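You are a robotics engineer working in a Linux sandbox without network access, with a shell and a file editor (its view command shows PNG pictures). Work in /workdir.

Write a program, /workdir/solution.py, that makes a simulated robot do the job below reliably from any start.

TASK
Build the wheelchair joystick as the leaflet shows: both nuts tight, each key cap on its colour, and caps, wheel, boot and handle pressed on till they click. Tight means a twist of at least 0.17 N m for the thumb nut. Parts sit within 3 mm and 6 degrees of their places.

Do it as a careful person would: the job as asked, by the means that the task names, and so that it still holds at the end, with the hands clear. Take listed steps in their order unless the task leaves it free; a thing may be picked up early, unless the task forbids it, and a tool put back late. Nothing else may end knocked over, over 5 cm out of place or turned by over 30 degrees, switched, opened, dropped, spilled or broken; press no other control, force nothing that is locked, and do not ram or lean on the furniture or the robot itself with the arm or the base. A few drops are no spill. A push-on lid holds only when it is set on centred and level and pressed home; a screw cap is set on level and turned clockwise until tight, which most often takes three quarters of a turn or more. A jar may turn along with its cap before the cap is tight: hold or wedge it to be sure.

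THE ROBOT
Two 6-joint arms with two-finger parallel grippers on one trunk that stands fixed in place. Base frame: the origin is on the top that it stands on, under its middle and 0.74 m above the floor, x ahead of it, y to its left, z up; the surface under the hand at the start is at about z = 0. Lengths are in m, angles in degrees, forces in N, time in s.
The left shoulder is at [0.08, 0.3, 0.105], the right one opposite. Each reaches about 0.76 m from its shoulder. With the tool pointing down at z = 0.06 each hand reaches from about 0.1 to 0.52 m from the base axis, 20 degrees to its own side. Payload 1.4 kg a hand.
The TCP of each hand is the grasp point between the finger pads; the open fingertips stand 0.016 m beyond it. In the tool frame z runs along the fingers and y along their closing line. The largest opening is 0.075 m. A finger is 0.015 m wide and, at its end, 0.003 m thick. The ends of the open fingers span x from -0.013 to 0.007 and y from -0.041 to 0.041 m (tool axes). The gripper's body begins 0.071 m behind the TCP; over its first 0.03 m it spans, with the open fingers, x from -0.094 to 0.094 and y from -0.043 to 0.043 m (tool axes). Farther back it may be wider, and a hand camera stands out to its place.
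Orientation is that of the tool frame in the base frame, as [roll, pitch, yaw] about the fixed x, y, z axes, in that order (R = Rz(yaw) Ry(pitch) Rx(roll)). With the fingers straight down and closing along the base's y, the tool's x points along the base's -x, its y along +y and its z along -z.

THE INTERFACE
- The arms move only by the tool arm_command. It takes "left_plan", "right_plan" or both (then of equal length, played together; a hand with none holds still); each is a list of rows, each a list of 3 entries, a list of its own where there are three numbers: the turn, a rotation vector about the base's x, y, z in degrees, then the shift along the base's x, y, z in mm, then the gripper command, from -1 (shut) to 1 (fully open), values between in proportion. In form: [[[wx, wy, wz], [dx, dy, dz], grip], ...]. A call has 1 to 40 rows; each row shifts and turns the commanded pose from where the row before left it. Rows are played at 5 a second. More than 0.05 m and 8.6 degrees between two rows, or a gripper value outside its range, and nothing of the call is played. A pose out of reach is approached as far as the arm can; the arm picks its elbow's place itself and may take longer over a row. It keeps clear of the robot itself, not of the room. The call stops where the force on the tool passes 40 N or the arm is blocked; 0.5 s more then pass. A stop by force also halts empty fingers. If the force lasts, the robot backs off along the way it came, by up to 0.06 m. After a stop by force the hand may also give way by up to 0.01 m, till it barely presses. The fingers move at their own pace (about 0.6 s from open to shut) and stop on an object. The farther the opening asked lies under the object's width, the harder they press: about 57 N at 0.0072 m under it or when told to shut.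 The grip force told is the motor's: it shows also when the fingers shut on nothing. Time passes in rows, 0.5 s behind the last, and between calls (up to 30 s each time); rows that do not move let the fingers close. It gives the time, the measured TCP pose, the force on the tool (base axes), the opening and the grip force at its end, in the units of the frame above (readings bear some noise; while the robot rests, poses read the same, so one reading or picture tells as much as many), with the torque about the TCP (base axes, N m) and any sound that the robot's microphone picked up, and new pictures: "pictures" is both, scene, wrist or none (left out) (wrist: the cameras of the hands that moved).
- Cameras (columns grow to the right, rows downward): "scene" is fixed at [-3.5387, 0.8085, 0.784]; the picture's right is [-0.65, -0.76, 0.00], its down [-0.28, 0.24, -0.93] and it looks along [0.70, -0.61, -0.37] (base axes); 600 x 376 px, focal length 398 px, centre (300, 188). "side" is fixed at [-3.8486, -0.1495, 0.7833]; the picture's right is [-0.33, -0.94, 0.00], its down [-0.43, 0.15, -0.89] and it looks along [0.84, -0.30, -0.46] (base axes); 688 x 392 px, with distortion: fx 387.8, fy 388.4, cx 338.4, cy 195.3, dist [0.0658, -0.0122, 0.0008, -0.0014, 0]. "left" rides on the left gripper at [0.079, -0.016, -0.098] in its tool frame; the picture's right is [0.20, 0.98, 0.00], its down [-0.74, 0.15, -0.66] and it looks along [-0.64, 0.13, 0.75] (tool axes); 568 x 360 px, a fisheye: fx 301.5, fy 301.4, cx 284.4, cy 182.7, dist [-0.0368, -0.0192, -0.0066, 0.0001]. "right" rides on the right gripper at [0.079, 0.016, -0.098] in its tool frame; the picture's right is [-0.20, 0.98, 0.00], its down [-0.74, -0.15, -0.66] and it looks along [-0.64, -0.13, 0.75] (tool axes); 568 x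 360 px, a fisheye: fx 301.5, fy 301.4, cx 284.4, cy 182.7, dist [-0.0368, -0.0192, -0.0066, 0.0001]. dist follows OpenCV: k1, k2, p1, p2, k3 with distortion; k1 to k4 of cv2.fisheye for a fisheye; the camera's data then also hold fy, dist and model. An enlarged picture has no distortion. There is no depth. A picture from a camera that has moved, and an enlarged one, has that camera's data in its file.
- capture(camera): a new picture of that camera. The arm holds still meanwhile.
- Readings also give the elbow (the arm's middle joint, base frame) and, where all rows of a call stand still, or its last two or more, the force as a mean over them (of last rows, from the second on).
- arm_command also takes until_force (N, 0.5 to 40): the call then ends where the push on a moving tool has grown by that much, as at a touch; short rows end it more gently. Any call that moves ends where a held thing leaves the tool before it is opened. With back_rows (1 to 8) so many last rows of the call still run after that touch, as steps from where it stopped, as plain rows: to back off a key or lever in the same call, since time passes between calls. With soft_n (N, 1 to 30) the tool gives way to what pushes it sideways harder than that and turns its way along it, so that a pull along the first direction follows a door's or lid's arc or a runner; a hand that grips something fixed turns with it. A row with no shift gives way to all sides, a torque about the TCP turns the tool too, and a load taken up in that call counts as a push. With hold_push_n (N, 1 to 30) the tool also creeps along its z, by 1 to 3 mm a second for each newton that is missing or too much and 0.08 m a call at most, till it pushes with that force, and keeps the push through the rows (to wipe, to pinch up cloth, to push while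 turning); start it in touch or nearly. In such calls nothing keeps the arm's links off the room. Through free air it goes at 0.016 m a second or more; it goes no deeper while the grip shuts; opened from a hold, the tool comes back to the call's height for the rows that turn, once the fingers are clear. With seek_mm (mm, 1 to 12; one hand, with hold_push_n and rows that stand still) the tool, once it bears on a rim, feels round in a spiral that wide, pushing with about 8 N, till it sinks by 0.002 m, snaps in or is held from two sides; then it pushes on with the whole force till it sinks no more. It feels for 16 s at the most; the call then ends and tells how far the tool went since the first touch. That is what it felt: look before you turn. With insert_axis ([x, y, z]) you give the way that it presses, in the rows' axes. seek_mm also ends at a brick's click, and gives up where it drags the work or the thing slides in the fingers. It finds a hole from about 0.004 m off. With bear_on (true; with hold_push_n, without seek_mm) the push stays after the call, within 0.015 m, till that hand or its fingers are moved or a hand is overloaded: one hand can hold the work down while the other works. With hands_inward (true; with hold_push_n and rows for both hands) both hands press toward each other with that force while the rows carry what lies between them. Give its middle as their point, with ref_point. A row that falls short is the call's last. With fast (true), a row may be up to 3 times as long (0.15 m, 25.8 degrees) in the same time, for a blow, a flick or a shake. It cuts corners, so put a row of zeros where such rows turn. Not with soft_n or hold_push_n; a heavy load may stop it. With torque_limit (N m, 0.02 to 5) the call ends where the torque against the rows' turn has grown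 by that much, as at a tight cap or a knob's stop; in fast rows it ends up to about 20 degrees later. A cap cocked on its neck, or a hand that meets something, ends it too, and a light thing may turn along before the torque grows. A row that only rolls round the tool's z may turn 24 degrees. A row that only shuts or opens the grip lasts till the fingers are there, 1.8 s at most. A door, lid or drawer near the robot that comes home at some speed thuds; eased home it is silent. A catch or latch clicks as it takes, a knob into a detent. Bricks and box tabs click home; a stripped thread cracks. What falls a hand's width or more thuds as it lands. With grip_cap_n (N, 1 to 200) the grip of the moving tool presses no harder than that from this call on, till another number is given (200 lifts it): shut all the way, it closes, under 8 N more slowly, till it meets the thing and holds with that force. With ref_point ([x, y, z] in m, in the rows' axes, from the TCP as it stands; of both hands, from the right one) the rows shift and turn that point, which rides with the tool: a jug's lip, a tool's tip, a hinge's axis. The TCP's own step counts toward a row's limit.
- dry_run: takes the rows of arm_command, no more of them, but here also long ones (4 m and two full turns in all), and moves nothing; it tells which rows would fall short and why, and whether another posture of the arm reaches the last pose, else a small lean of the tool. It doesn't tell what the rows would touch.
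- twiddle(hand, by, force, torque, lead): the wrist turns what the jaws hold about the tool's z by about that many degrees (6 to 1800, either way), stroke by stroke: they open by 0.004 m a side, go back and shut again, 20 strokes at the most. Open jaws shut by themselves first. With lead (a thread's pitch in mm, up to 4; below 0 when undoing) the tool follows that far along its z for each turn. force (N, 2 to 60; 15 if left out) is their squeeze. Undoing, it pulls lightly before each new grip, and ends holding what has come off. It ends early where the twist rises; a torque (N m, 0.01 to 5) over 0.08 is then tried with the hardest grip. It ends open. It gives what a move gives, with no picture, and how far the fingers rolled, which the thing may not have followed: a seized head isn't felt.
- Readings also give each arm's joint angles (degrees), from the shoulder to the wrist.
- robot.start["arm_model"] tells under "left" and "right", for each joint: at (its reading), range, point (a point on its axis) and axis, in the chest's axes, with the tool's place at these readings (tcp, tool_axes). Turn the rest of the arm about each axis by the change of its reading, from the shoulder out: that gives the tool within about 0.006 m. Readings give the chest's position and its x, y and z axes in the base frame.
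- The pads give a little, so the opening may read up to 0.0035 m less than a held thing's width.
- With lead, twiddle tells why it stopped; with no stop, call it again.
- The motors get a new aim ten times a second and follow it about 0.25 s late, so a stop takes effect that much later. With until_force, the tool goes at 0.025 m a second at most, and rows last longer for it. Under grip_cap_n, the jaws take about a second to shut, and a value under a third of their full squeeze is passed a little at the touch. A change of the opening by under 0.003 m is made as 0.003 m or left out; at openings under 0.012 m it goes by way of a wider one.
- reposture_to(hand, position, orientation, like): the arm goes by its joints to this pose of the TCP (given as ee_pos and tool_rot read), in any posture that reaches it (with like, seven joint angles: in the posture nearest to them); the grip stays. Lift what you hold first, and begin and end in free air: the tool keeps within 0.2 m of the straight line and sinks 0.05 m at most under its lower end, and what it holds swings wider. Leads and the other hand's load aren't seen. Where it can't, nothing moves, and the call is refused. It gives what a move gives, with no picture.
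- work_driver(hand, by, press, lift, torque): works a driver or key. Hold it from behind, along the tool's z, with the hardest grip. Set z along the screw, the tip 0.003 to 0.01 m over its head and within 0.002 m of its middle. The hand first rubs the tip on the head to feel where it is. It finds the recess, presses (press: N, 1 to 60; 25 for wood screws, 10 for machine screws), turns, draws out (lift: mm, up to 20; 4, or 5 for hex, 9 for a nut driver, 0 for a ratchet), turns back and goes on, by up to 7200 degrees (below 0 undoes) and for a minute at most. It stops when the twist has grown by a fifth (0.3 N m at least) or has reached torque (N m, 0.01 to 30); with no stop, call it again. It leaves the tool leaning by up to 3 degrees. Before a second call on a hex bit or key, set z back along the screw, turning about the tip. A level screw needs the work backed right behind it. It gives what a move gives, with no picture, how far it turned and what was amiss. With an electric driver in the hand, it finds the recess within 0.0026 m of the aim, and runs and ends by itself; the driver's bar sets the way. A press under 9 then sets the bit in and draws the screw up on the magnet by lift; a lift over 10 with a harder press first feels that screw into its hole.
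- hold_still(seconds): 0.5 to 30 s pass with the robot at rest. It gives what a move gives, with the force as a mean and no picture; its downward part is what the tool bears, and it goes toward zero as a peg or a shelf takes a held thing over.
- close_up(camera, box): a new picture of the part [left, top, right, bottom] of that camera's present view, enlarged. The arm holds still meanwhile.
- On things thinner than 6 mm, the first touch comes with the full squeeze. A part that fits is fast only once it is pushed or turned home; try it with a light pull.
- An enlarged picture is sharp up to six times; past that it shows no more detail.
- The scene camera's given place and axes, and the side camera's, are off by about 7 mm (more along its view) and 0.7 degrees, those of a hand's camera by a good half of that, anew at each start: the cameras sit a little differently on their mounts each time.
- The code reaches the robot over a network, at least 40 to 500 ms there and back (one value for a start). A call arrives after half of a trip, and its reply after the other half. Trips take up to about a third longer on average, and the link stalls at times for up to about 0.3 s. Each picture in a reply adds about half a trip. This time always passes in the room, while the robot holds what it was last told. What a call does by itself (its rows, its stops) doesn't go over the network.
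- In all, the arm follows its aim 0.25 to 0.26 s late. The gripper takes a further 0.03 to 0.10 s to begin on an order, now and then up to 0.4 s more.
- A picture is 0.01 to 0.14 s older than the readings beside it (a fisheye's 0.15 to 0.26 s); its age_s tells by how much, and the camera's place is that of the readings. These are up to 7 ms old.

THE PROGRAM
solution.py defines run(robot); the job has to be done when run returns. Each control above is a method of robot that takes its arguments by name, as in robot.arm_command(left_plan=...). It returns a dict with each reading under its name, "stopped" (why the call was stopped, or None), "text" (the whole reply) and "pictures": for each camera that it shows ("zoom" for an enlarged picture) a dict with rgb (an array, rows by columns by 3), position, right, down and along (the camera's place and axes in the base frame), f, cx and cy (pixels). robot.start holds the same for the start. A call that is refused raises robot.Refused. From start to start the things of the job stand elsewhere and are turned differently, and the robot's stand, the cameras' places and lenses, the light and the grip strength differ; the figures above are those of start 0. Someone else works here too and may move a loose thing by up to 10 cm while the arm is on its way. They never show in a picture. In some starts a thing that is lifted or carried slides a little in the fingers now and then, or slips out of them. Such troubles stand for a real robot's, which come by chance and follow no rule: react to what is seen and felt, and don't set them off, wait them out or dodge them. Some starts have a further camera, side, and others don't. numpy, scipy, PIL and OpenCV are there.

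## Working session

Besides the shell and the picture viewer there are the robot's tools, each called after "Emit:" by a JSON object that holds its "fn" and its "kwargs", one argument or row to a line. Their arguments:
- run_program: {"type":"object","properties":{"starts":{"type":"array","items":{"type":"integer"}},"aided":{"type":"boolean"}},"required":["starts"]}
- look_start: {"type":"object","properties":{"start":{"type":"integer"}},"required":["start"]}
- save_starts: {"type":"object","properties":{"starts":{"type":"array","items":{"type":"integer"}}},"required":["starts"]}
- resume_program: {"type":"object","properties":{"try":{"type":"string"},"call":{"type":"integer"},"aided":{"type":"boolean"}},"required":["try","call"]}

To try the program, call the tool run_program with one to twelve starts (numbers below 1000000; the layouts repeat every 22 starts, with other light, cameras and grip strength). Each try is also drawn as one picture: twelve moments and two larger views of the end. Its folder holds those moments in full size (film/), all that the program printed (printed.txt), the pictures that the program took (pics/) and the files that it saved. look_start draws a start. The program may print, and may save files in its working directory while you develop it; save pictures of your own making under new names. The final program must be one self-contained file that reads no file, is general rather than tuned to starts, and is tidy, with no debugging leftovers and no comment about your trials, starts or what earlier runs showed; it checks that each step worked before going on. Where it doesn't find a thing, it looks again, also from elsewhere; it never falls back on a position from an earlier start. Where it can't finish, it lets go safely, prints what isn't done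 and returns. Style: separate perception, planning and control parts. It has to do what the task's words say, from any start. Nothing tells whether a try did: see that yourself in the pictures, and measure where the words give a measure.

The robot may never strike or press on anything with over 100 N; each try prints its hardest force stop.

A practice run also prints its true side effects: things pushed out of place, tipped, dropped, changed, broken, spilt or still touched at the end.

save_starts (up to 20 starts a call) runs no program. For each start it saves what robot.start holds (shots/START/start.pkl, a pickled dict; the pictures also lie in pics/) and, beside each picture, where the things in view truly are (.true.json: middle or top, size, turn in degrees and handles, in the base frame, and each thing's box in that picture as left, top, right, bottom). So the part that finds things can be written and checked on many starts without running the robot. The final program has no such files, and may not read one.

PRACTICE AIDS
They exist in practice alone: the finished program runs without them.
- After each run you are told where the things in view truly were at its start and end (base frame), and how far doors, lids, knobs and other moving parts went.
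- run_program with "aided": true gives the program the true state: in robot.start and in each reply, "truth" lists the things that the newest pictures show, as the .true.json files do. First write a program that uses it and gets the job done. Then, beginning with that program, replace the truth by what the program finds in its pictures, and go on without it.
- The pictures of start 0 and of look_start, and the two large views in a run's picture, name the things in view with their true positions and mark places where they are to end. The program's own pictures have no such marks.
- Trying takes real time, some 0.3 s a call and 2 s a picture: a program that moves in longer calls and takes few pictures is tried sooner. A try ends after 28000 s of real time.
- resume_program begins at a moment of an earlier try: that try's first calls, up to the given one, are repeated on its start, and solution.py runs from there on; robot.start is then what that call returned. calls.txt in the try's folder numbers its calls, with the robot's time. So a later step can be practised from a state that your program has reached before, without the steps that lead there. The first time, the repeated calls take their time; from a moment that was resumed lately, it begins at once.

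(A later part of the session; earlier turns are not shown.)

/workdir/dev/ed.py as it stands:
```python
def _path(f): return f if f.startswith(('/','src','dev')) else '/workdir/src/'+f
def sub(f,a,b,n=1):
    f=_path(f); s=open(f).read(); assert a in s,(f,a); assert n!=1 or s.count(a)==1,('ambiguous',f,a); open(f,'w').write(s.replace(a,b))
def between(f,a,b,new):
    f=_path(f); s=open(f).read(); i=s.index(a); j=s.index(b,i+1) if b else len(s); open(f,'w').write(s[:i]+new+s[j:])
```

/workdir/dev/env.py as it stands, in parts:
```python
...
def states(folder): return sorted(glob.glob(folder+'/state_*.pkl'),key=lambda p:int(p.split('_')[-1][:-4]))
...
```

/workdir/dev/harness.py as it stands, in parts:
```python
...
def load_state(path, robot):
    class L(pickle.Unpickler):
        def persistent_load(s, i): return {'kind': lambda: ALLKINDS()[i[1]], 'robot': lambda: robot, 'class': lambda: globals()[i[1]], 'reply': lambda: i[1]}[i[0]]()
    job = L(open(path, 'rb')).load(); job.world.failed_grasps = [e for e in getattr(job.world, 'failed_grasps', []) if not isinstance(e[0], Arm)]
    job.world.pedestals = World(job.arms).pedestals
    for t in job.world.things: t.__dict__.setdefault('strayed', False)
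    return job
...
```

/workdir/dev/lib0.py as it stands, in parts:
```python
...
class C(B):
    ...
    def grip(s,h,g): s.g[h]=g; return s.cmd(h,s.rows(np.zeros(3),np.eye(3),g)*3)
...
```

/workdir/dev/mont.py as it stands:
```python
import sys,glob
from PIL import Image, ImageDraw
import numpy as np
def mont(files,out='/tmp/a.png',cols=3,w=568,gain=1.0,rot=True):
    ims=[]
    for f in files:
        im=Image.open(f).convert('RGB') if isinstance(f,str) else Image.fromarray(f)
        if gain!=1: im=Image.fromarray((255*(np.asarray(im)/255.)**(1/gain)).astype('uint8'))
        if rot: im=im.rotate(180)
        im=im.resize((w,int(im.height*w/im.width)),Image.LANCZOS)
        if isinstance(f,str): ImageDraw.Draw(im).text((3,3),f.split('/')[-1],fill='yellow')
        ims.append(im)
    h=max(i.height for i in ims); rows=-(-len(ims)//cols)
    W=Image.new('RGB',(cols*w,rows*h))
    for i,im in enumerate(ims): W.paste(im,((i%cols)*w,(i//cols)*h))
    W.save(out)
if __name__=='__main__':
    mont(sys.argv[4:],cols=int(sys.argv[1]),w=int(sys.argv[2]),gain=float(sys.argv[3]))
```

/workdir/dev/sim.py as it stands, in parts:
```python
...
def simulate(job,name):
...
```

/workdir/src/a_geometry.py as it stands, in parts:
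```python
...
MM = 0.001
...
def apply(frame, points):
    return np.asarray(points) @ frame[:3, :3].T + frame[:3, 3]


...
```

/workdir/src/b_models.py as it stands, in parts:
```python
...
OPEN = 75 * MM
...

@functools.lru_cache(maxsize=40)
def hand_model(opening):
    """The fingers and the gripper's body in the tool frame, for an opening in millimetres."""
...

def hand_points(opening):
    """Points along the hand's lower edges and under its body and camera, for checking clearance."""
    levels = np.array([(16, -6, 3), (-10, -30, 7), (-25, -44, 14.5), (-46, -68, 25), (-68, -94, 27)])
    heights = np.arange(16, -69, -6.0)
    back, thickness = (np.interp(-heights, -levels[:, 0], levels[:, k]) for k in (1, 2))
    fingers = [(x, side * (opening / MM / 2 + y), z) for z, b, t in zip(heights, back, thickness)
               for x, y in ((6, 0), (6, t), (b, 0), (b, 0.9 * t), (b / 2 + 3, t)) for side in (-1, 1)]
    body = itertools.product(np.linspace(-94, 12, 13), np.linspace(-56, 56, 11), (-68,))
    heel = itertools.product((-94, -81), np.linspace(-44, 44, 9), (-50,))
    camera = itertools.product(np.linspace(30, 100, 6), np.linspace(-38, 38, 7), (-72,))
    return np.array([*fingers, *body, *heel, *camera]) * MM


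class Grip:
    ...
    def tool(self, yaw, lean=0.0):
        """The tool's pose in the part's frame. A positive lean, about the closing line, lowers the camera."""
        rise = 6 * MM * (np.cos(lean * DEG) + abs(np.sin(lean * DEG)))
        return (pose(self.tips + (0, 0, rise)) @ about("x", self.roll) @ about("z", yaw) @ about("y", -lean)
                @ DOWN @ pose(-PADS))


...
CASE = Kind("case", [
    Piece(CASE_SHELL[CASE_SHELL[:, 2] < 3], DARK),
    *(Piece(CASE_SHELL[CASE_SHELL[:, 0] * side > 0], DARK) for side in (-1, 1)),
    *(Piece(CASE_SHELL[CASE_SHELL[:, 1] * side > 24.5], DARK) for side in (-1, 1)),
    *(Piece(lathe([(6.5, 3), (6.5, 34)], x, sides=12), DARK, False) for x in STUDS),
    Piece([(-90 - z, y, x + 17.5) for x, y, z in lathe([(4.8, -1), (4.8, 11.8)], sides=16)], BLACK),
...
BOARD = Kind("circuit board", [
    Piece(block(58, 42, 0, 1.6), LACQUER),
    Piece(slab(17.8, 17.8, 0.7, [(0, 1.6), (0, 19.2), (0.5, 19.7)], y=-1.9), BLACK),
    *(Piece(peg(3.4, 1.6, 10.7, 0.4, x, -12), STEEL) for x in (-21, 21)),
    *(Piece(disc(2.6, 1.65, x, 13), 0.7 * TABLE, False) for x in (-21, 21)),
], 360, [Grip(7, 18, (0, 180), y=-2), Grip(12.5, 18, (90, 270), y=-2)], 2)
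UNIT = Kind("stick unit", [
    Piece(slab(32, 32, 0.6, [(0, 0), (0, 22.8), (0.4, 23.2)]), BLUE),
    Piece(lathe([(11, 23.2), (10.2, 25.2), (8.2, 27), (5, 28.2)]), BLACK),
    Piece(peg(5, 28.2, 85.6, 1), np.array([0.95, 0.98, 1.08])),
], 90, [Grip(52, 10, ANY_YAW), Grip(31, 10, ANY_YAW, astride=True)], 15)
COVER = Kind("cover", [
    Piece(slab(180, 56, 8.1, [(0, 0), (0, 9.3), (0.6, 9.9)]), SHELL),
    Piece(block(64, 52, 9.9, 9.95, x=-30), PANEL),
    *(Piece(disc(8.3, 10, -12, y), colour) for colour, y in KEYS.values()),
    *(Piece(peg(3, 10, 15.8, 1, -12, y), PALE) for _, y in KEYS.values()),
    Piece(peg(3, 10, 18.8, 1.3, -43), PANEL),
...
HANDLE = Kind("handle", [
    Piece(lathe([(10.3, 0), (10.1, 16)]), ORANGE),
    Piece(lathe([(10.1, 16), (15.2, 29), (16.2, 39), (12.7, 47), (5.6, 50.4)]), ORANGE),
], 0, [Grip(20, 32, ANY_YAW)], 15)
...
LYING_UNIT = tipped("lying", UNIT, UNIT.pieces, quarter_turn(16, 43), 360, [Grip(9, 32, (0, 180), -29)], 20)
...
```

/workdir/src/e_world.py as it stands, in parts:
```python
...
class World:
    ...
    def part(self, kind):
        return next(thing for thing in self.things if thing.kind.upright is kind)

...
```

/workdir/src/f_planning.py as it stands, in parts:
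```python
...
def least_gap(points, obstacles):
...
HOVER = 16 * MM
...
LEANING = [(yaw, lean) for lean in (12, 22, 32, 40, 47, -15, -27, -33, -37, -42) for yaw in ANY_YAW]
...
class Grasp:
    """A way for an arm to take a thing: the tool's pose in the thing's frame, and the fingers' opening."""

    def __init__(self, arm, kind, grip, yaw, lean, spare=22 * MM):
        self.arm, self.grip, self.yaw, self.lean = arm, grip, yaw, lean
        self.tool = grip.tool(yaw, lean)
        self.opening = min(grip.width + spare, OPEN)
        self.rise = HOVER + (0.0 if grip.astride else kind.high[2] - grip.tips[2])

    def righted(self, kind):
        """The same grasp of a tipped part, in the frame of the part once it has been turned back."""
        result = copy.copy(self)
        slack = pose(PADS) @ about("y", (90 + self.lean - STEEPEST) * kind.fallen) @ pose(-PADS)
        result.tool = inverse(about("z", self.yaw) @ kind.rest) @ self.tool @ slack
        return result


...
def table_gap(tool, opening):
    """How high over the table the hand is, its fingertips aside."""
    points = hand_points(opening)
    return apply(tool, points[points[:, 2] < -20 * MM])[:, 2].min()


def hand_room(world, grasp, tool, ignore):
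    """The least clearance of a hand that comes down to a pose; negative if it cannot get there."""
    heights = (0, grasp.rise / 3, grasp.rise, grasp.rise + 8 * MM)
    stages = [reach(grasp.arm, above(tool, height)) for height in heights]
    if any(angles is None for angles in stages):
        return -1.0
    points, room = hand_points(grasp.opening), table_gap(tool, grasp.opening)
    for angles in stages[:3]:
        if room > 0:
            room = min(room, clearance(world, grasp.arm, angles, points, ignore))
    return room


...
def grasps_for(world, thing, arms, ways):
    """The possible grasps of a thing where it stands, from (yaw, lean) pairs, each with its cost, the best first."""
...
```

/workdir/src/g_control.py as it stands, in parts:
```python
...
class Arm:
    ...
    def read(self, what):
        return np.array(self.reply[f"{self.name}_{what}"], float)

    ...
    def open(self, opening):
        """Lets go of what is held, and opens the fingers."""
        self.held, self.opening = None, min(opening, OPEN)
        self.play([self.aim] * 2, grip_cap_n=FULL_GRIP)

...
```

```bash
cd /workdir && cat > /tmp/t25.py <<'EOF'
exec(open('/workdir/dev/env.py').read())
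P=hand_points(OPEN); P=P[P[:,2]<-45*MM]
for kind in (CASE,COVER,UNIT,BOARD,LYING_UNIT,HANDLE):
  for g in kind.grips:
    for yaw in g.yaws[:2] if kind is CASE else g.yaws[:1]:
        print(kind.name,(g.tips/MM).round(),yaw,[(l,round(least_gap(apply(g.tool(yaw,l),P),[(kind.pieces,np.eye(4))])/MM)) for l in (0,12,22,32,40,47,-15,-27,-33,-37,-42)])
job=load_state(states('/workdir/runs/053_start84')[0],None); w=job.world
for c,g in grasps_for(w,w.part(CASE),w.arms,LEANING): print(round(c,2),g.arm.name,g.yaw,g.lean,g.grip.tips/MM)
EOF
python3 /tmp/t25.py; grep -h "TAKE case" runs/0[34]*_start{18,40,62}/log.txt
```

```text
case [ 0.  0. 12.] 0 [(0, 23), (12, 29), (22, 19), (32, 11), (40, 6), (47, 1), (-15, 14), (-27, 9), (-33, 6), (-37, 3), (-42, 2)]
case [ 0.  0. 12.] 180 [(0, 23), (12, 29), (22, 19), (32, 11), (40, 6), (47, 1), (-15, 14), (-27, 9), (-33, 4), (-37, -1), (-42, 2)]
case [-25.   0.  12.] 0 [(0, 23), (12, 35), (22, 29), (32, 24), (40, 17), (47, 15), (-15, 1), (-27, -3), (-33, -5), (-37, -5), (-42, -5)]
case [-25.   0.  12.] 180 [(0, 35), (12, 24), (22, 11), (32, 0), (40, 2), (47, -2), (-15, 29), (-27, 21), (-33, 18), (-37, 17), (-42, 15)]
case [25.  0. 12.] 0 [(0, 35), (12, 24), (22, 11), (32, 0), (40, 2), (47, -2), (-15, 29), (-27, 21), (-33, 18), (-37, 17), (-42, 15)]
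case [25.  0. 12.] 180 [(0, 23), (12, 35), (22, 29), (32, 24), (40, 17), (47, 15), (-15, 1), (-27, -3), (-33, -5), (-37, -5), (-42, -5)]
case [-45.   0.  12.] 0 [(0, 34), (12, 38), (22, 33), (32, 30), (40, 29), (47, 25), (-15, 13), (-27, 0), (-33, 0), (-37, -6), (-42, -6)]
case [-45.   0.  12.] 180 [(0, 41), (12, 24), (22, 3), (32, 3), (40, -3), (47, -3), (-15, 34), (-27, 30), (-33, 29), (-37, 29), (-42, 29)]
case [45.  0. 12.] 0 [(0, 41), (12, 24), (22, 3), (32, 3), (40, -3), (47, -3), (-15, 34), (-27, 30), (-33, 29), (-37, 29), (-42, 29)]
case [45.  0. 12.] 180 [(0, 34), (12, 38), (22, 33), (32, 30), (40, 29), (47, 25), (-15, 13), (-27, 0), (-33, 0), (-37, -6), (-42, -6)]
cover [0. 0. 2.] 0 [(0, 50), (12, 50), (22, 46), (32, 33), (40, 25), (47, 17), (-15, 36), (-27, 19), (-33, 13), (-37, 11), (-42, 10)]
cover [-20.   0.   2.] 0 [(0, 50), (12, 50), (22, 50), (32, 44), (40, 37), (47, 32), (-15, 34), (-27, 11), (-33, 2), (-37, 0), (-42, -1)]
cover [20.  0.  2.] 0 [(0, 50), (12, 50), (22, 39), (32, 25), (40, 13), (47, 4), (-15, 43), (-27, 33), (-33, 29), (-37, 29), (-42, 29)]
cover [-40.   0.   2.] 0 [(0, 50), (12, 50), (22, 50), (32, 49), (40, 43), (47, 38), (-15, 28), (-27, 11), (-33, 0), (-37, -2), (-42, -4)]
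cover [40.  0.  2.] 0 [(0, 50), (12, 50), (22, 39), (32, 17), (40, 0), (47, -4), (-15, 50), (-27, 47), (-33, 46), (-37, 47), (-42, 45)]
stick unit [ 0.  0. 52.] 0 [(0, 47), (12, 49), (22, 50), (32, 50), (40, 50), (47, 50), (-15, 48), (-27, 50), (-33, 50), (-37, 50), (-42, 50)]
stick unit [ 0.  0. 31.] 0 [(0, 29), (12, 30), (22, 31), (32, 35), (40, 39), (47, 43), (-15, 30), (-27, 35), (-33, 38), (-37, 40), (-42, 42)]
circuit board [ 0. -2.  7.] 0 [(0, 50), (12, 50), (22, 50), (32, 50), (40, 50), (47, 50), (-15, 50), (-27, 50), (-33, 50), (-37, 50), (-42, 50)]
circuit board [ 0. -2. 12.] 90 [(0, 50), (12, 50), (22, 50), (32, 50), (40, 50), (47, 50), (-15, 50), (-27, 50), (-33, 50), (-37, 50), (-42, 50)]
lying stick unit [-29.   0.   9.] 0 [(0, 48), (12, 47), (22, 44), (32, 39), (40, 34), (47, 34), (-15, 39), (-27, 29), (-33, 29), (-37, 29), (-42, 28)]
handle [ 0.  0. 20.] 0 [(0, 46), (12, 46), (22, 46), (32, 48), (40, 50), (47, 50), (-15, 47), (-27, 47), (-33, 46), (-37, 46), (-42, 48)]
0.52 left 0 12 [ 0.  0. 12.]
0.84 left 0 12 [-25.   0.  12.]
0.9 left 0 -15 [ 0.  0. 12.]
0.93 left 0 -15 [-25.   0.  12.]
0.93 left 0 22 [ 0.  0. 12.]
1.12 left 0 12 [25.  0. 12.]
1.25 left 0 22 [-25.   0.  12.]
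1.35 left 0 32 [ 0.  0. 12.]
1.45 left 0 12 [-45.   0.  12.]
1.52 left 0 22 [25.  0. 12.]
1.53 left 0 -15 [-45.   0.  12.]
1.67 left 0 32 [-25.   0.  12.]
1.68 left 0 40 [ 0.  0. 12.]
1.87 left 0 22 [-45.   0.  12.]
1.87 left 0 12 [45.  0. 12.]
1.93 left 0 32 [25.  0. 12.]
2.01 left 0 40 [-25.   0.  12.]
2.12 left 0 22 [45.  0. 12.]
2.26 left 0 40 [25.  0. 12.]
2.29 left 0 32 [-45.   0.  12.]
2.38 left 180 -33 [-25.   0.  12.]
2.52 left 0 32 [45.  0. 12.]
2.57 left 180 -37 [-25.   0.  12.]
2.64 left 0 40 [-45.   0.  12.]
2.69 left 180 -27 [-45.   0.  12.]
2.84 left 0 40 [45.  0. 12.]
2.92 left 180 -33 [-45.   0.  12.]
3.09 left 180 -37 [-45.   0.  12.]
3.14 right 180 -33 [45.  0. 12.]
3.74 left 0 47 [ 0.  0. 12.]
4.07 left 0 47 [-25.   0.  12.]
4.09 right 180 -37 [45.  0. 12.]
4.32 left 0 47 [25.  0. 12.]
4.44 left 0 47 [ 0.  0. 12.]
4.6 right 0 47 [25.  0. 12.]
4.71 left 0 47 [-45.   0.  12.]
4.77 left 0 47 [-25.   0.  12.]
4.79 right 180 -37 [45.  0. 12.]
4.92 left 0 47 [45.  0. 12.]
5.02 left 0 47 [25.  0. 12.]
5.18 right 0 47 [45.  0. 12.]
5.3 right 0 47 [25.  0. 12.]
5.41 left 0 47 [-45.   0.  12.]
5.62 left 0 47 [45.  0. 12.]
5.88 right 0 47 [45.  0. 12.]
[122] TAKE case [253.68 180.63  -0.07] right 0 40 75.000
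[122] TAKE case [253.26 182.06  -0.06] left 0 0 75.000
[142] TAKE case [227.8   42.68  -0.13] right 0 0 75.000grep: runs/0[34]*_start62/log.txt: No such file or directory
```

```bash
cd /workdir && cat > /tmp/e.py <<'EOF'
exec(open('/workdir/dev/ed.py').read())
sub('f_planning.py','''    """A way for an arm to take a thing: the tool's pose in the thing's frame, and the fingers' opening."""
''','''    """A way for an arm to take a thing: the tool's pose in the thing's frame, and the fingers' opening.

    room is how far the gripper's body and its camera stay from the thing itself.
    """
''')
sub('f_planning.py','''        self.rise = HOVER + (0.0 if grip.astride else kind.high[2] - grip.tips[2])
''','''        self.rise = HOVER + (0.0 if grip.astride else kind.high[2] - grip.tips[2])
        points = hand_points(self.opening)
        self.room = least_gap(apply(self.tool, points[points[:, 2] < -45 * MM]), [(kind.pieces, np.eye(4))])
''')
sub('f_planning.py','''    points, room = hand_points(grasp.opening), table_gap(tool, grasp.opening)
''','''    points, room = hand_points(grasp.opening), min(table_gap(tool, grasp.opening), grasp.room)
''')
sub('b_models.py','''def hand_points(opening):''','''@functools.lru_cache(maxsize=40)
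def hand_points(opening):''')
EOF
python3 /tmp/e.py; grep -n "hand_points(" src/*.py | cut -c1-150; python3 dev/sim.py 18 12 | cut -c1-250; python3 - <<'EOF'
import sys; sys.argv=['x']
exec(open('/workdir/dev/sim.py').read().split("if __name__")[0])
for s in (84,78,86): simulate(load_state(states(f'/workdir/runs/053_start{s}')[0],None),s)
EOF
```

```text
src/b_models.py:41:def hand_points(opening):
src/f_planning.py:163:        points = hand_points(self.opening)
src/f_planning.py:187:    points = hand_points(opening)
src/f_planning.py:197:    points, room = hand_points(grasp.opening), min(table_gap(tool, grasp.opening), grasp.room)
src/f_planning2.py:37:        if angles is None or clearance(world, arm, angles, hand_points(0.04), world.things) < 12 * MM:
src/g_control.py:60:        points = hand_points(self.opening or self.width)
18 ok 30s bench(0,0.29,0) case:l0>(64,0.38) case:r0>(0,0.29) board:l0>(68,0.32) unit:l0>(68,0.30) cover:l0>(64,0.32) handle:r-33~>(76,0.30)
12 ok 55s bench(-3,0.29,0) case:r22>(-3,0.29) board:l0>(52,0.32) unit:l-27>(76,0.32) cover:l0>(48,0.36) nut:l0>(64,0.30) yellow:l0>(56,0.30) boot:l0>(56,0.30) handle:r-27>(32,0.30)
84 ok 34s bench(0,0.29,0) case:l0>(64,0.38) case:r0>(0,0.29) board:l0>(68,0.32) unit:l0>(68,0.30) cover:l0>(64,0.32) handle:r-33~>(76,0.30)
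78 ok 45s bench(-12,0.29,0) case:r22>(-12,0.29) board:l0>(52,0.32) unit:l-27>(76,0.32) cover:l0>(48,0.36) nut:l0>(72,0.30) yellow:l0>(64,0.30) boot:l0>(56,0.30) handle:r-27>(32,0.30)
86 ok 39s bench(-12,0.29,0) case:l0>(64,0.36) case:r0>(-12,0.29) board:l0>(76,0.32) unit:l0>(68,0.30) cover:l0>(64,0.32) yellow:l0>(64,0.30) handle:l-27~>(36,0.30)
```

```bash
cd /workdir && sed -n '1,/^class Fit/p' src/c_pictures.py; cat src/d_calibration.py; cat build.py
```

```text
# ======================================================================================================================
# Perception: pictures, and fitting a model's outline to them
# ======================================================================================================================

OPPONENT = np.array([[1, 1, 1], [4.5, -4.5, 0], [-2.25, -2.25, 4.5]], np.float32) / 3


class Picture:
    """A hand camera's picture. Its camera pose is the best known one; 'told' is the one from the motors."""

    def __init__(self, data):
        self.rgb = data["rgb"]
        self.size = np.array(self.rgb.shape[1::-1])
        self.focal = np.array([data["f"], data.get("fy", data["f"])])
        self.middle = np.array([data["cx"], data["cy"]]) - 0.5
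        self.fisheye = np.r_[data["dist"][::-1], 1] if data.get("model") == "fisheye" else None
        self.told = pose(data["position"], square_up(np.array([data["right"], data["down"], data["along"]]).T))
        self.camera = self.told
        self.calibration = self.table_colour = self.told_tool = self.opening = self.load = None

    def colours(self):
        """Brightness, redness and blueness relative to the table top."""
        return (self.rgb / self.table_colour).astype(np.float32) @ OPPONENT.T

    @property
    def tool(self):
        return self.camera @ inverse(self.calibration.mount)

    @property
    def hand(self):
        return hand_model(round(self.opening / MM)), self.tool

    @property
    def riders(self):
        """The hand, and what it holds."""
        return [self.hand] + ([(self.load[0], self.tool @ self.load[1])] if self.load else [])

    def table_top(self):
        """Which pixels show bare table, by its hue. Patches of shadow on a wall come near it, but not on average."""
        brightness, redness, blueness = cv2.split(cv2.blur(self.colours, (5, 5)))
        mask = (brightness > 0.4) & (np.abs(redness) < 0.1 * brightness)
        mask &= (blueness < 0.07 * brightness) & (blueness > -0.15 * brightness)
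        patch = cv2.connectedComponents(mask.astype(np.uint8))[1]
        return mask & (np.bincount(patch.ravel(), (blueness - 0.035 * brightness).ravel()) < 0)[patch]

    def pixels(self, points):
        local = apply(inverse(self.camera), np.atleast_2d(points))
        off = np.maximum(np.hypot(local[:, 0], local[:, 1]), 1e-12)
        angle = np.minimum(np.arctan2(off, local[:, 2]), 1.35)
        radius = np.tan(angle) if self.fisheye is None else angle * np.polyval(self.fisheye, angle ** 2)
        return local[:, :2] * (radius / off)[:, None] * self.focal + self.middle

    def local_rays(self, pixels):
        flat = (np.atleast_2d(pixels) - self.middle) / self.focal
        radius = np.maximum(np.hypot(flat[:, 0], flat[:, 1]), 1e-12)
        angle = np.arctan(radius)
        if self.fisheye is not None:
            for _ in range(8):
                angle = np.minimum(radius / np.polyval(self.fisheye, angle ** 2), 1.35)
        return np.c_[flat * (np.sin(angle) / radius)[:, None], np.cos(angle)]

    def rays(self, pixels):
        return self.local_rays(pixels) @ self.camera[:3, :3].T

    def on_level(self, pixels, height):
        """Where the pixels' rays meet a level plane."""
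        rays = self.rays(pixels)
        return self.camera[:3, 3] + rays * (height - self.camera[2, 3]) / np.minimum(rays[:, 2:], -1e-3)

    def inside(self, pixels, margin=2.0):
        result = np.all((pixels > margin) & (pixels < self.size - 1 - margin), axis=1)
        if self.fisheye is not None:
            result &= np.linalg.norm((pixels - self.middle) / self.focal, axis=1) < 0.9
        return result

    def sample(self, pixels):
        grid = np.asarray(pixels, np.float32).reshape(len(pixels), -1, 2)
        values = cv2.remap(self.colours, grid, None, cv2.INTER_LINEAR, borderMode=cv2.BORDER_REPLICATE)
        return values.reshape(*np.shape(pixels)[:-1], 3)

    def scale_at(self, point):
        """Pixels per metre at a point."""
        return self.focal[0] / np.linalg.norm(point - self.camera[:3, 3])


def first_hits(scene, eye, rays):
    """For each ray: the distance, the colour and the identity of the first piece that it meets, or of the table."""
    depth = np.full(len(rays), np.inf)
    colour = np.tile(TABLE, (len(rays), 1))
    identity = np.zeros(len(rays), np.int64)
    for pieces, frame in scene:
        local_eye, local_rays = apply(inverse(frame), eye), rays @ frame[:3, :3]
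        for piece in pieces:
            reach = piece.hit(local_eye, local_rays)
            nearer = reach < depth
            depth[nearer], colour[nearer], identity[nearer] = reach[nearer], piece.colour, id(piece)
    return depth, colour, identity


def visible_outline(picture, pieces, frame, others, spacing=4.0):
    """Outline points that can be seen: place, direction, outward picture normal and expected colour step."""
    eye = picture.camera[:3, 3]
    rows = []
    for piece in (piece for piece in pieces if piece.traced):
        starts, ends = (apply(frame, corners) for corners in piece.outline(apply(inverse(frame), eye)))
        lengths = np.linalg.norm(picture.pixels(ends) - picture.pixels(starts), axis=1)
        bounds = np.cumsum(np.minimum(lengths, 2000))
        marks = np.arange(spacing / 2, bounds[-1] if len(bounds) else 0, spacing)
        if len(marks):
            edge = np.searchsorted(bounds, marks)
            share = (bounds[edge] - marks) / np.minimum(lengths, 2000)[edge]
            rows.append((starts[edge] + share[:, None] * (ends - starts)[edge], unit(ends - starts)[edge],
                         np.tile(apply(frame, piece.centre), (len(marks), 1)),
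                         np.tile(piece.colour, (len(marks), 1))))
    if not rows:
        return (np.zeros((0, 3)),) * 4
    points, directions, centres, own = (np.concatenate(column) for column in zip(*rows))
    keep = picture.inside(picture.pixels(points), 4)
    points, directions, centres, own = points[keep], directions[keep], centres[keep], own[keep]
    outward = unit(np.cross(directions, points - eye))
    outward *= np.sign(np.sum(outward * (points - centres), axis=1))[:, None]
    reach = np.linalg.norm(points - eye, axis=1)
    margin = np.maximum(1.5 * reach / picture.focal[0], 0.5 * MM)[:, None]
    scene = [(pieces, frame)] + list(others)
    depth_in, colour_in, _ = first_hits(scene, eye, unit(points - outward * margin - eye))
    depth_out, colour_out, _ = first_hits(scene, eye, unit(points + outward * margin - eye))
    step = (colour_out - own) @ OPPONENT.T
    seen = (np.abs(colour_in - own).sum(1) < 0.2) & (np.linalg.norm(step, axis=1) > 0.17)
    seen &= (depth_in > reach - 8 * MM) & (depth_out > reach - 2.5 * margin[:, 0])
    return points[seen], directions[seen], outward[seen], step[seen]


def find_edges(picture, points, directions, outward, steps, search):
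    """Looks across the outline for the expected colour step. Gives the edge's rays and which were found."""
    pixels = picture.pixels(points)
    along = unit(picture.pixels(points + directions * 1e-4) - pixels)
    normal = along[:, ::-1] * (1, -1)
    normal *= np.sign(np.sum(normal * (picture.pixels(points + outward * 1e-4) - pixels), axis=1))[:, None]
    span = max(search * picture.scale_at(points.mean(0)), 2.5)
    pitch = max(0.5, span / 30)
    offsets = np.arange(-span - 3, span + 3 + pitch, pitch)
    lines = pixels[:, None] + normal[:, None] * offsets[:, None]
    colours = sum(picture.sample(lines + along[:, None] * side) for side in (-1.3, 0, 1.3)) / 3
    profile = np.einsum("nkc,nc->nk", colours, steps / np.sum(steps ** 2, axis=1, keepdims=True))
    blur = max(0.9, 0.13 * MM * picture.scale_at(points.mean(0)), pitch) / pitch
    slope = gaussian_filter1d(profile, blur, axis=1, order=1, mode="nearest") * blur * 2.5
    peaks = (slope[:, 1:-1] >= slope[:, :-2]) & (slope[:, 1:-1] > slope[:, 2:]) & (np.abs(offsets[1:-1]) <= span)
    merit = np.where(peaks, np.minimum(slope[:, 1:-1], 0.6) * (1 - 0.5 * (offsets[1:-1] / span) ** 2), 0)
    best, rows = merit.argmax(1) + 1, np.arange(len(points))
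    before, top, after = slope[rows, best - 1], slope[rows, best], slope[rows, best + 1]
    offset = offsets[best] + pitch * np.clip((after - before) / np.maximum(4 * top - 2 * before - 2 * after, 1e-9),
                                             -0.5, 0.5)
    return picture.rays(pixels + normal * offset[:, None]), merit.max(1) > 0.11


class Fit:
# ======================================================================================================================
# Perception: calibrating the arms from what their cameras see of the room
# ======================================================================================================================

@functools.lru_cache(maxsize=64)
def features(picture):
    """Rays and descriptors of the picture's landmarks, leaving out those on the hand itself."""
    grey = cv2.cvtColor(picture.rgb, cv2.COLOR_RGB2GRAY)
    keys, descriptors = cv2.SIFT_create(900, contrastThreshold=0.012).detectAndCompute(grey, None)
    if not keys:
        return np.zeros((0, 3)), np.zeros((0, 128), np.float32)
    pixels = np.array([key.pt for key in keys]) - 0.25
    keep = picture.inside(pixels, 5)
    for offset in ((-8, 4), (8, 4), (0, 10)):
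        keep &= np.isinf(first_hits(picture.riders, picture.camera[:3, 3], picture.rays(pixels + offset))[0])
    return picture.local_rays(pixels[keep]), np.sqrt(descriptors / descriptors.sum(1, keepdims=True))[keep]


def matches(one, other):
    """The pairs of landmarks that two pictures share."""
    (marks, descriptors), (other_marks, other_descriptors) = features(one), features(other)
    if min(len(marks), len(other_marks)) < 10:
        return []
    likeness = descriptors @ other_descriptors.T
    second, best = np.partition(likeness, -2, axis=1)[:, -2:].T
    i = np.flatnonzero(1 - best < 0.56 * (1 - second))
    j = likeness.argmax(1)[i]
    planes = unit(np.cross(other.camera[:3, 3] - one.camera[:3, 3], marks[i] @ one.camera[:3, :3].T))
    likely = np.abs(np.sum(planes * (other_marks[j] @ other.camera[:3, :3].T), axis=1)) < 0.15
    i, j = i[likely], j[likely]
    if len(i) < 10:
        return []
    flat = [rays[:, :2] / rays[:, 2:] for rays in (marks[i], other_marks[j])]
    agreed = cv2.findEssentialMat(*flat, np.eye(3), cv2.RANSAC, 0.99, 0.003, 100)[1]
    return [] if agreed is None or agreed.sum() < 10 else np.c_[i, j][agreed[:, 0] > 0]


def tracks(pictures):
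    """Landmarks seen in three pictures or more: their rough places, and (picture, landmark, ray) per sighting."""
    marks = [features(picture)[0] for picture in pictures]
    first, marks = np.cumsum([0, *map(len, marks)]), np.concatenate(marks)
    pairs = [(0, 0)]
    for a, b in itertools.combinations(range(len(pictures)), 2):
        pairs += [(first[a] + i, first[b] + j) for i, j in matches(pictures[a], pictures[b])]
    graph = sparse.coo_matrix((np.ones(len(pairs)), np.transpose(pairs)), shape=(first[-1], first[-1]))
    label = connected_components(graph, directed=False)[1]
    view = np.repeat(np.arange(len(pictures)), np.diff(first))
    cameras = np.array([picture.camera for picture in pictures])
    points, sightings = [], []
    for members in (np.flatnonzero(label == k) for k in np.flatnonzero(np.bincount(label) >= 3)):
        eyes = cameras[view[members], :3, 3]
        rays = np.einsum("nij,nj->ni", cameras[view[members], :3, :3], marks[members])
        across = np.eye(3) - rays[:, :, None] * rays[:, None]
        point = np.linalg.solve(across.sum(0) + 1e-9 * np.eye(3), np.einsum("nij,nj->i", across, eyes))
        reach = np.linalg.norm(point - eyes, axis=1)
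        if (len(set(view[members])) == len(members) and 0.15 < reach.min() < 1.2
                and np.linalg.norm(unit(point - eyes) - rays, axis=1).max() < 0.12):
            sightings += [(view[k], len(points), *marks[k]) for k in members]
            points.append(point)
    return np.reshape(points, (-1, 3)), np.reshape(sightings, (-1, 5))


def block_rows(blocks, columns, count):
    """A sparse matrix with one block in each block row."""
    shape = (len(blocks) * blocks.shape[1], count * blocks.shape[2])
    return sparse.bsr_matrix((blocks, columns, np.arange(len(blocks) + 1)), shape=shape).tocsr()


def calibrate(pictures, anchors=()):
    """Adjusts the arms' calibrations and the landmarks till all sightings agree. Gives the well-fixed landmarks.

    Anchors are further landmarks whose height is known: each a point and its (picture, ray) sightings.
    """
    points, sightings = tracks(pictures)
    if len(points) < 25:
        raise Setback("too few landmarks in view to calibrate the arms")
    free = len(points)
    for point, rays in anchors:
        sightings = np.r_[sightings, [(view, len(points), *ray) for view, ray in rays]]
        points = np.r_[points, [point]]
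    heights, anchored = points[:, 2].copy(), (np.arange(len(points)) >= free) / (0.2 * MM) ** 2
    view, mark = sightings[:, :2].T.astype(int)
    arms = list(dict.fromkeys(picture.calibration for picture in pictures))
    angles = [picture.calibration.angles_of(picture) for picture in pictures]
    play, shared = np.zeros((len(pictures), 6)), 24 * len(arms)
    spread = block_diag(*(block_diag(np.diag(arm.SPREAD ** 2), np.linalg.inv(arm.mount_information)) for arm in arms))
    spread += np.kron(np.ones((len(arms), len(arms))), np.diag(np.r_[Calibration.SHARED_SPREAD, np.zeros(6)] ** 2))
    stiffness = block_diag(np.linalg.inv(spread), np.eye(play.size) / (0.1 * DEG) ** 2)
    for round_ in range(20):
        slopes = np.zeros((len(pictures), 6, len(stiffness)))
        for k, picture in enumerate(pictures):
            picture.camera, own = picture.calibration.camera_slopes(angles[k], play[k])
            first = 24 * arms.index(picture.calibration)
            slopes[k, :, first:first + 24], slopes[k, :, shared + 6 * k:shared + 6 * k + 6] = own, own[:, :6]
        slopes = slopes.reshape(play.size, -1)
        cameras = np.array([picture.camera for picture in pictures])[view]
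        rays = np.einsum("nij,nj->ni", cameras[:, :3, :3], sightings[:, 2:])
        offsets = points[mark] - cameras[:, :3, 3]
        errors = np.linalg.norm(unit(offsets) - rays, axis=1)
        weights = np.where(mark < free, 1 / 0.0015, 1 / 0.0008)
        weights = weights / np.sqrt(1 + (errors / max(0.0023, 0.1 * 0.6 ** round_)) ** 2)
        across = np.eye(3) - unit(offsets)[:, :, None] * unit(offsets)[:, None]
        across /= np.linalg.norm(offsets, axis=1)[:, None, None]
        by_view = block_rows(np.concatenate([cross_matrices(rays), -across], 2) * weights[:, None, None], view,
                             len(pictures))
        by_point = block_rows(across * weights[:, None, None], mark, len(points))
        residual = ((unit(offsets) - rays) * weights[:, None]).ravel()
        firmness = np.tile(10 * np.eye(3), (len(points), 1, 1))
        np.add.at(firmness, mark, across @ across * weights[:, None, None] ** 2)
        blur = np.sqrt(np.trace(np.linalg.inv(firmness), axis1=1, axis2=2))
        firmness[:, 2, 2] += anchored
        point_pull = by_point.T @ residual + np.outer(anchored * (points[:, 2] - heights), (0, 0, 1)).ravel()
        give = block_rows(np.linalg.inv(firmness), np.arange(len(points)), len(points))
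        coupling = by_view.T @ by_point
        information = slopes.T @ (by_view.T @ by_view - coupling @ give @ coupling.T).toarray() @ slopes + stiffness
        state = np.r_[np.ravel([np.r_[arm.values, step_between(arm.seen_mount, arm.mount)] for arm in arms]),
                      play.ravel()]
        pull = slopes.T @ (by_view.T @ residual - coupling @ (give @ point_pull)) + stiffness @ state
        step = -np.linalg.solve(information, pull)
        points = points - (give @ (point_pull + coupling.T @ (slopes @ step))).reshape(-1, 3)
        play += step[shared:].reshape(-1, 6)
        for arm, own in zip(arms, step[:shared].reshape(-1, 24)):
            arm.adjust(own)
    calibrate.debug = (np.linalg.inv(information), errors[mark >= free], play)  # DEBUG
    return points[(blur < 12 * MM) & (np.bincount(mark, errors < 0.004) >= 3)]


def learn_hand(calibration, pictures):
    """Learns from pictures with open fingers where the camera sits on its hand."""
    mounts = [inverse(picture.told_tool) @ picture.told for picture in pictures]
    calibration.told_mount = nudge(mounts[0], np.median([step_between(mounts[0], mount) for mount in mounts], 0))
    calibration.mount = calibration.seen_mount = calibration.told_mount
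    learn_table_colour(calibration, pictures)
    hand = hand_model(round(OPEN / MM))
    typical = copy.copy(pictures[0])
    typical.camera = calibration.told_mount
    typical.colours = np.percentile([picture.colours for picture in pictures], 60, axis=0).astype(np.float32)
    fits = [fit_outline([typical], hand, shift(x * MM, y * MM), (0.01, 0.01, 0.01, 6, 6, 6),
                        searches=np.array([6, 4, 3, 2, 1]) * MM) for x in (-5, 0, 5) for y in (-4, 4)]
    fit = max(fits, key=lambda fit: fit.support)
    log("fingers", fit.pose[:3, 3] / MM, fit.support)  # DEBUG
    if fit.good():
        calibration.mount = calibration.seen_mount = inverse(fit.pose) @ calibration.told_mount
        at_fingers = carried(-calibration.mount[:3, 3])
        calibration.mount_information = at_fingers.T @ np.diag(np.repeat([0.35 * DEG, 0.6 * MM], 3) ** -2) @ at_fingers
    for picture in pictures:
        calibration.place(picture)


def tint(rgb):
    return np.log(rgb[..., ::2] + 4.0) - np.log(rgb[..., 1:2] + 4.0)


def learn_table_colour(calibration, pictures):
    """Most of what lies straight below the camera is bare table, and the rest is bluer: that gives its hue."""
    samples = []
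    for picture in pictures:
        calibration.place(picture)
        pixels = np.mgrid[8:picture.size[0]:8, 8:picture.size[1]:8].reshape(2, -1).T
        pixels = pixels[picture.inside(pixels) & (picture.rays(pixels)[:, 2] < -0.8)]
        samples.append(cv2.blur(picture.rgb.astype(np.float32), (5, 5))[pixels[:, 1], pixels[:, 0]])
    samples = np.concatenate(samples)
    samples = samples[samples[:, 1] > 0.6 * np.median(samples[:, 1])]
    hue = np.array([np.median(tint(samples)[:, 0]), np.percentile(tint(samples)[:, 1], 25)])
    for _ in range(5):
        bare = samples[np.abs(tint(samples) - hue).max(1) < 0.04]
        hue = tint(bare).mean(0)
    calibration.table_colour = bare.mean(0)
    for picture in pictures:
        weigh_light(picture)


def weigh_light(picture):
    """Notes how bright the table top is in this picture, since the exposure changes."""
    usual = picture.calibration.table_colour
    rgb = cv2.blur(picture.rgb, (5, 5))[::5, ::5].reshape(-1, 3)
    bare = rgb[(np.abs(tint(rgb) - tint(usual)).max(1) < 0.05) & (rgb[:, 1] > 0.3 * np.percentile(rgb[:, 1], 95))]
    picture.table_colour = usual * (np.median(bare[:, 1]) / usual[1] if len(bare) > 0.03 * len(rgb) else 1.3)


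import glob,sys,re
src=''.join(open(f).read() for f in sorted(glob.glob('/workdir/src/*.py')))
if sys.argv[1]=='final':
    out=''.join(l for l in src.splitlines(True) if '# DEBUG' not in l).rstrip()+'\n'
else:
    out='import os\nos.environ["OMP_NUM_THREADS"]=os.environ["OPENBLAS_NUM_THREADS"]="1"\n'+src+open('/workdir/dev/harness.py').read()+open(sys.argv[1]).read()
open('/workdir/solution.py','w').write(out); compile(out,'solution.py','exec')
```

```bash
cd /workdir && python3 build.py final && wc -l solution.py && awk 'length>120' solution.py | head && grep -nE "log\(|show\(|calibrate\.debug|self\.done|DEBUG|truth|open\(" solution.py | head -20; cat build.py
```

```text
2507 solution.py
889:    return np.log(rgb[..., ::2] + 4.0) - np.log(rgb[..., 1:2] + 4.0)
1186:        steps += [step for step in np.abs(np.diff(np.log(profile[::2] + 0.02), 2)) if np.isfinite(step)]
1894:    def open(self, opening):
2125:            arm.open(grasp.opening)
2166:        arm.open(grasp.opening)
2223:                arm.open(arm.width + 10 * MM)
2309:            arm.open(max(arm.width, step.kind.grips[0].width) + 10 * MM)
2438:        arm.open(grasp.opening)
2480:            arm.open(OPEN)
import glob,sys,re
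src=''.join(open(f).read() for f in sorted(glob.glob('/workdir/src/*.py')))
if sys.argv[1]=='final':
    out=''.join(l for l in src.splitlines(True) if '# DEBUG' not in l).rstrip()+'\n'
else:
    out='import os\nos.environ["OMP_NUM_THREADS"]=os.environ["OPENBLAS_NUM_THREADS"]="1"\n'+src+open('/workdir/dev/harness.py').read()+open(sys.argv[1]).read()
open('/workdir/solution.py','w').write(out); compile(out,'solution.py','exec')
```

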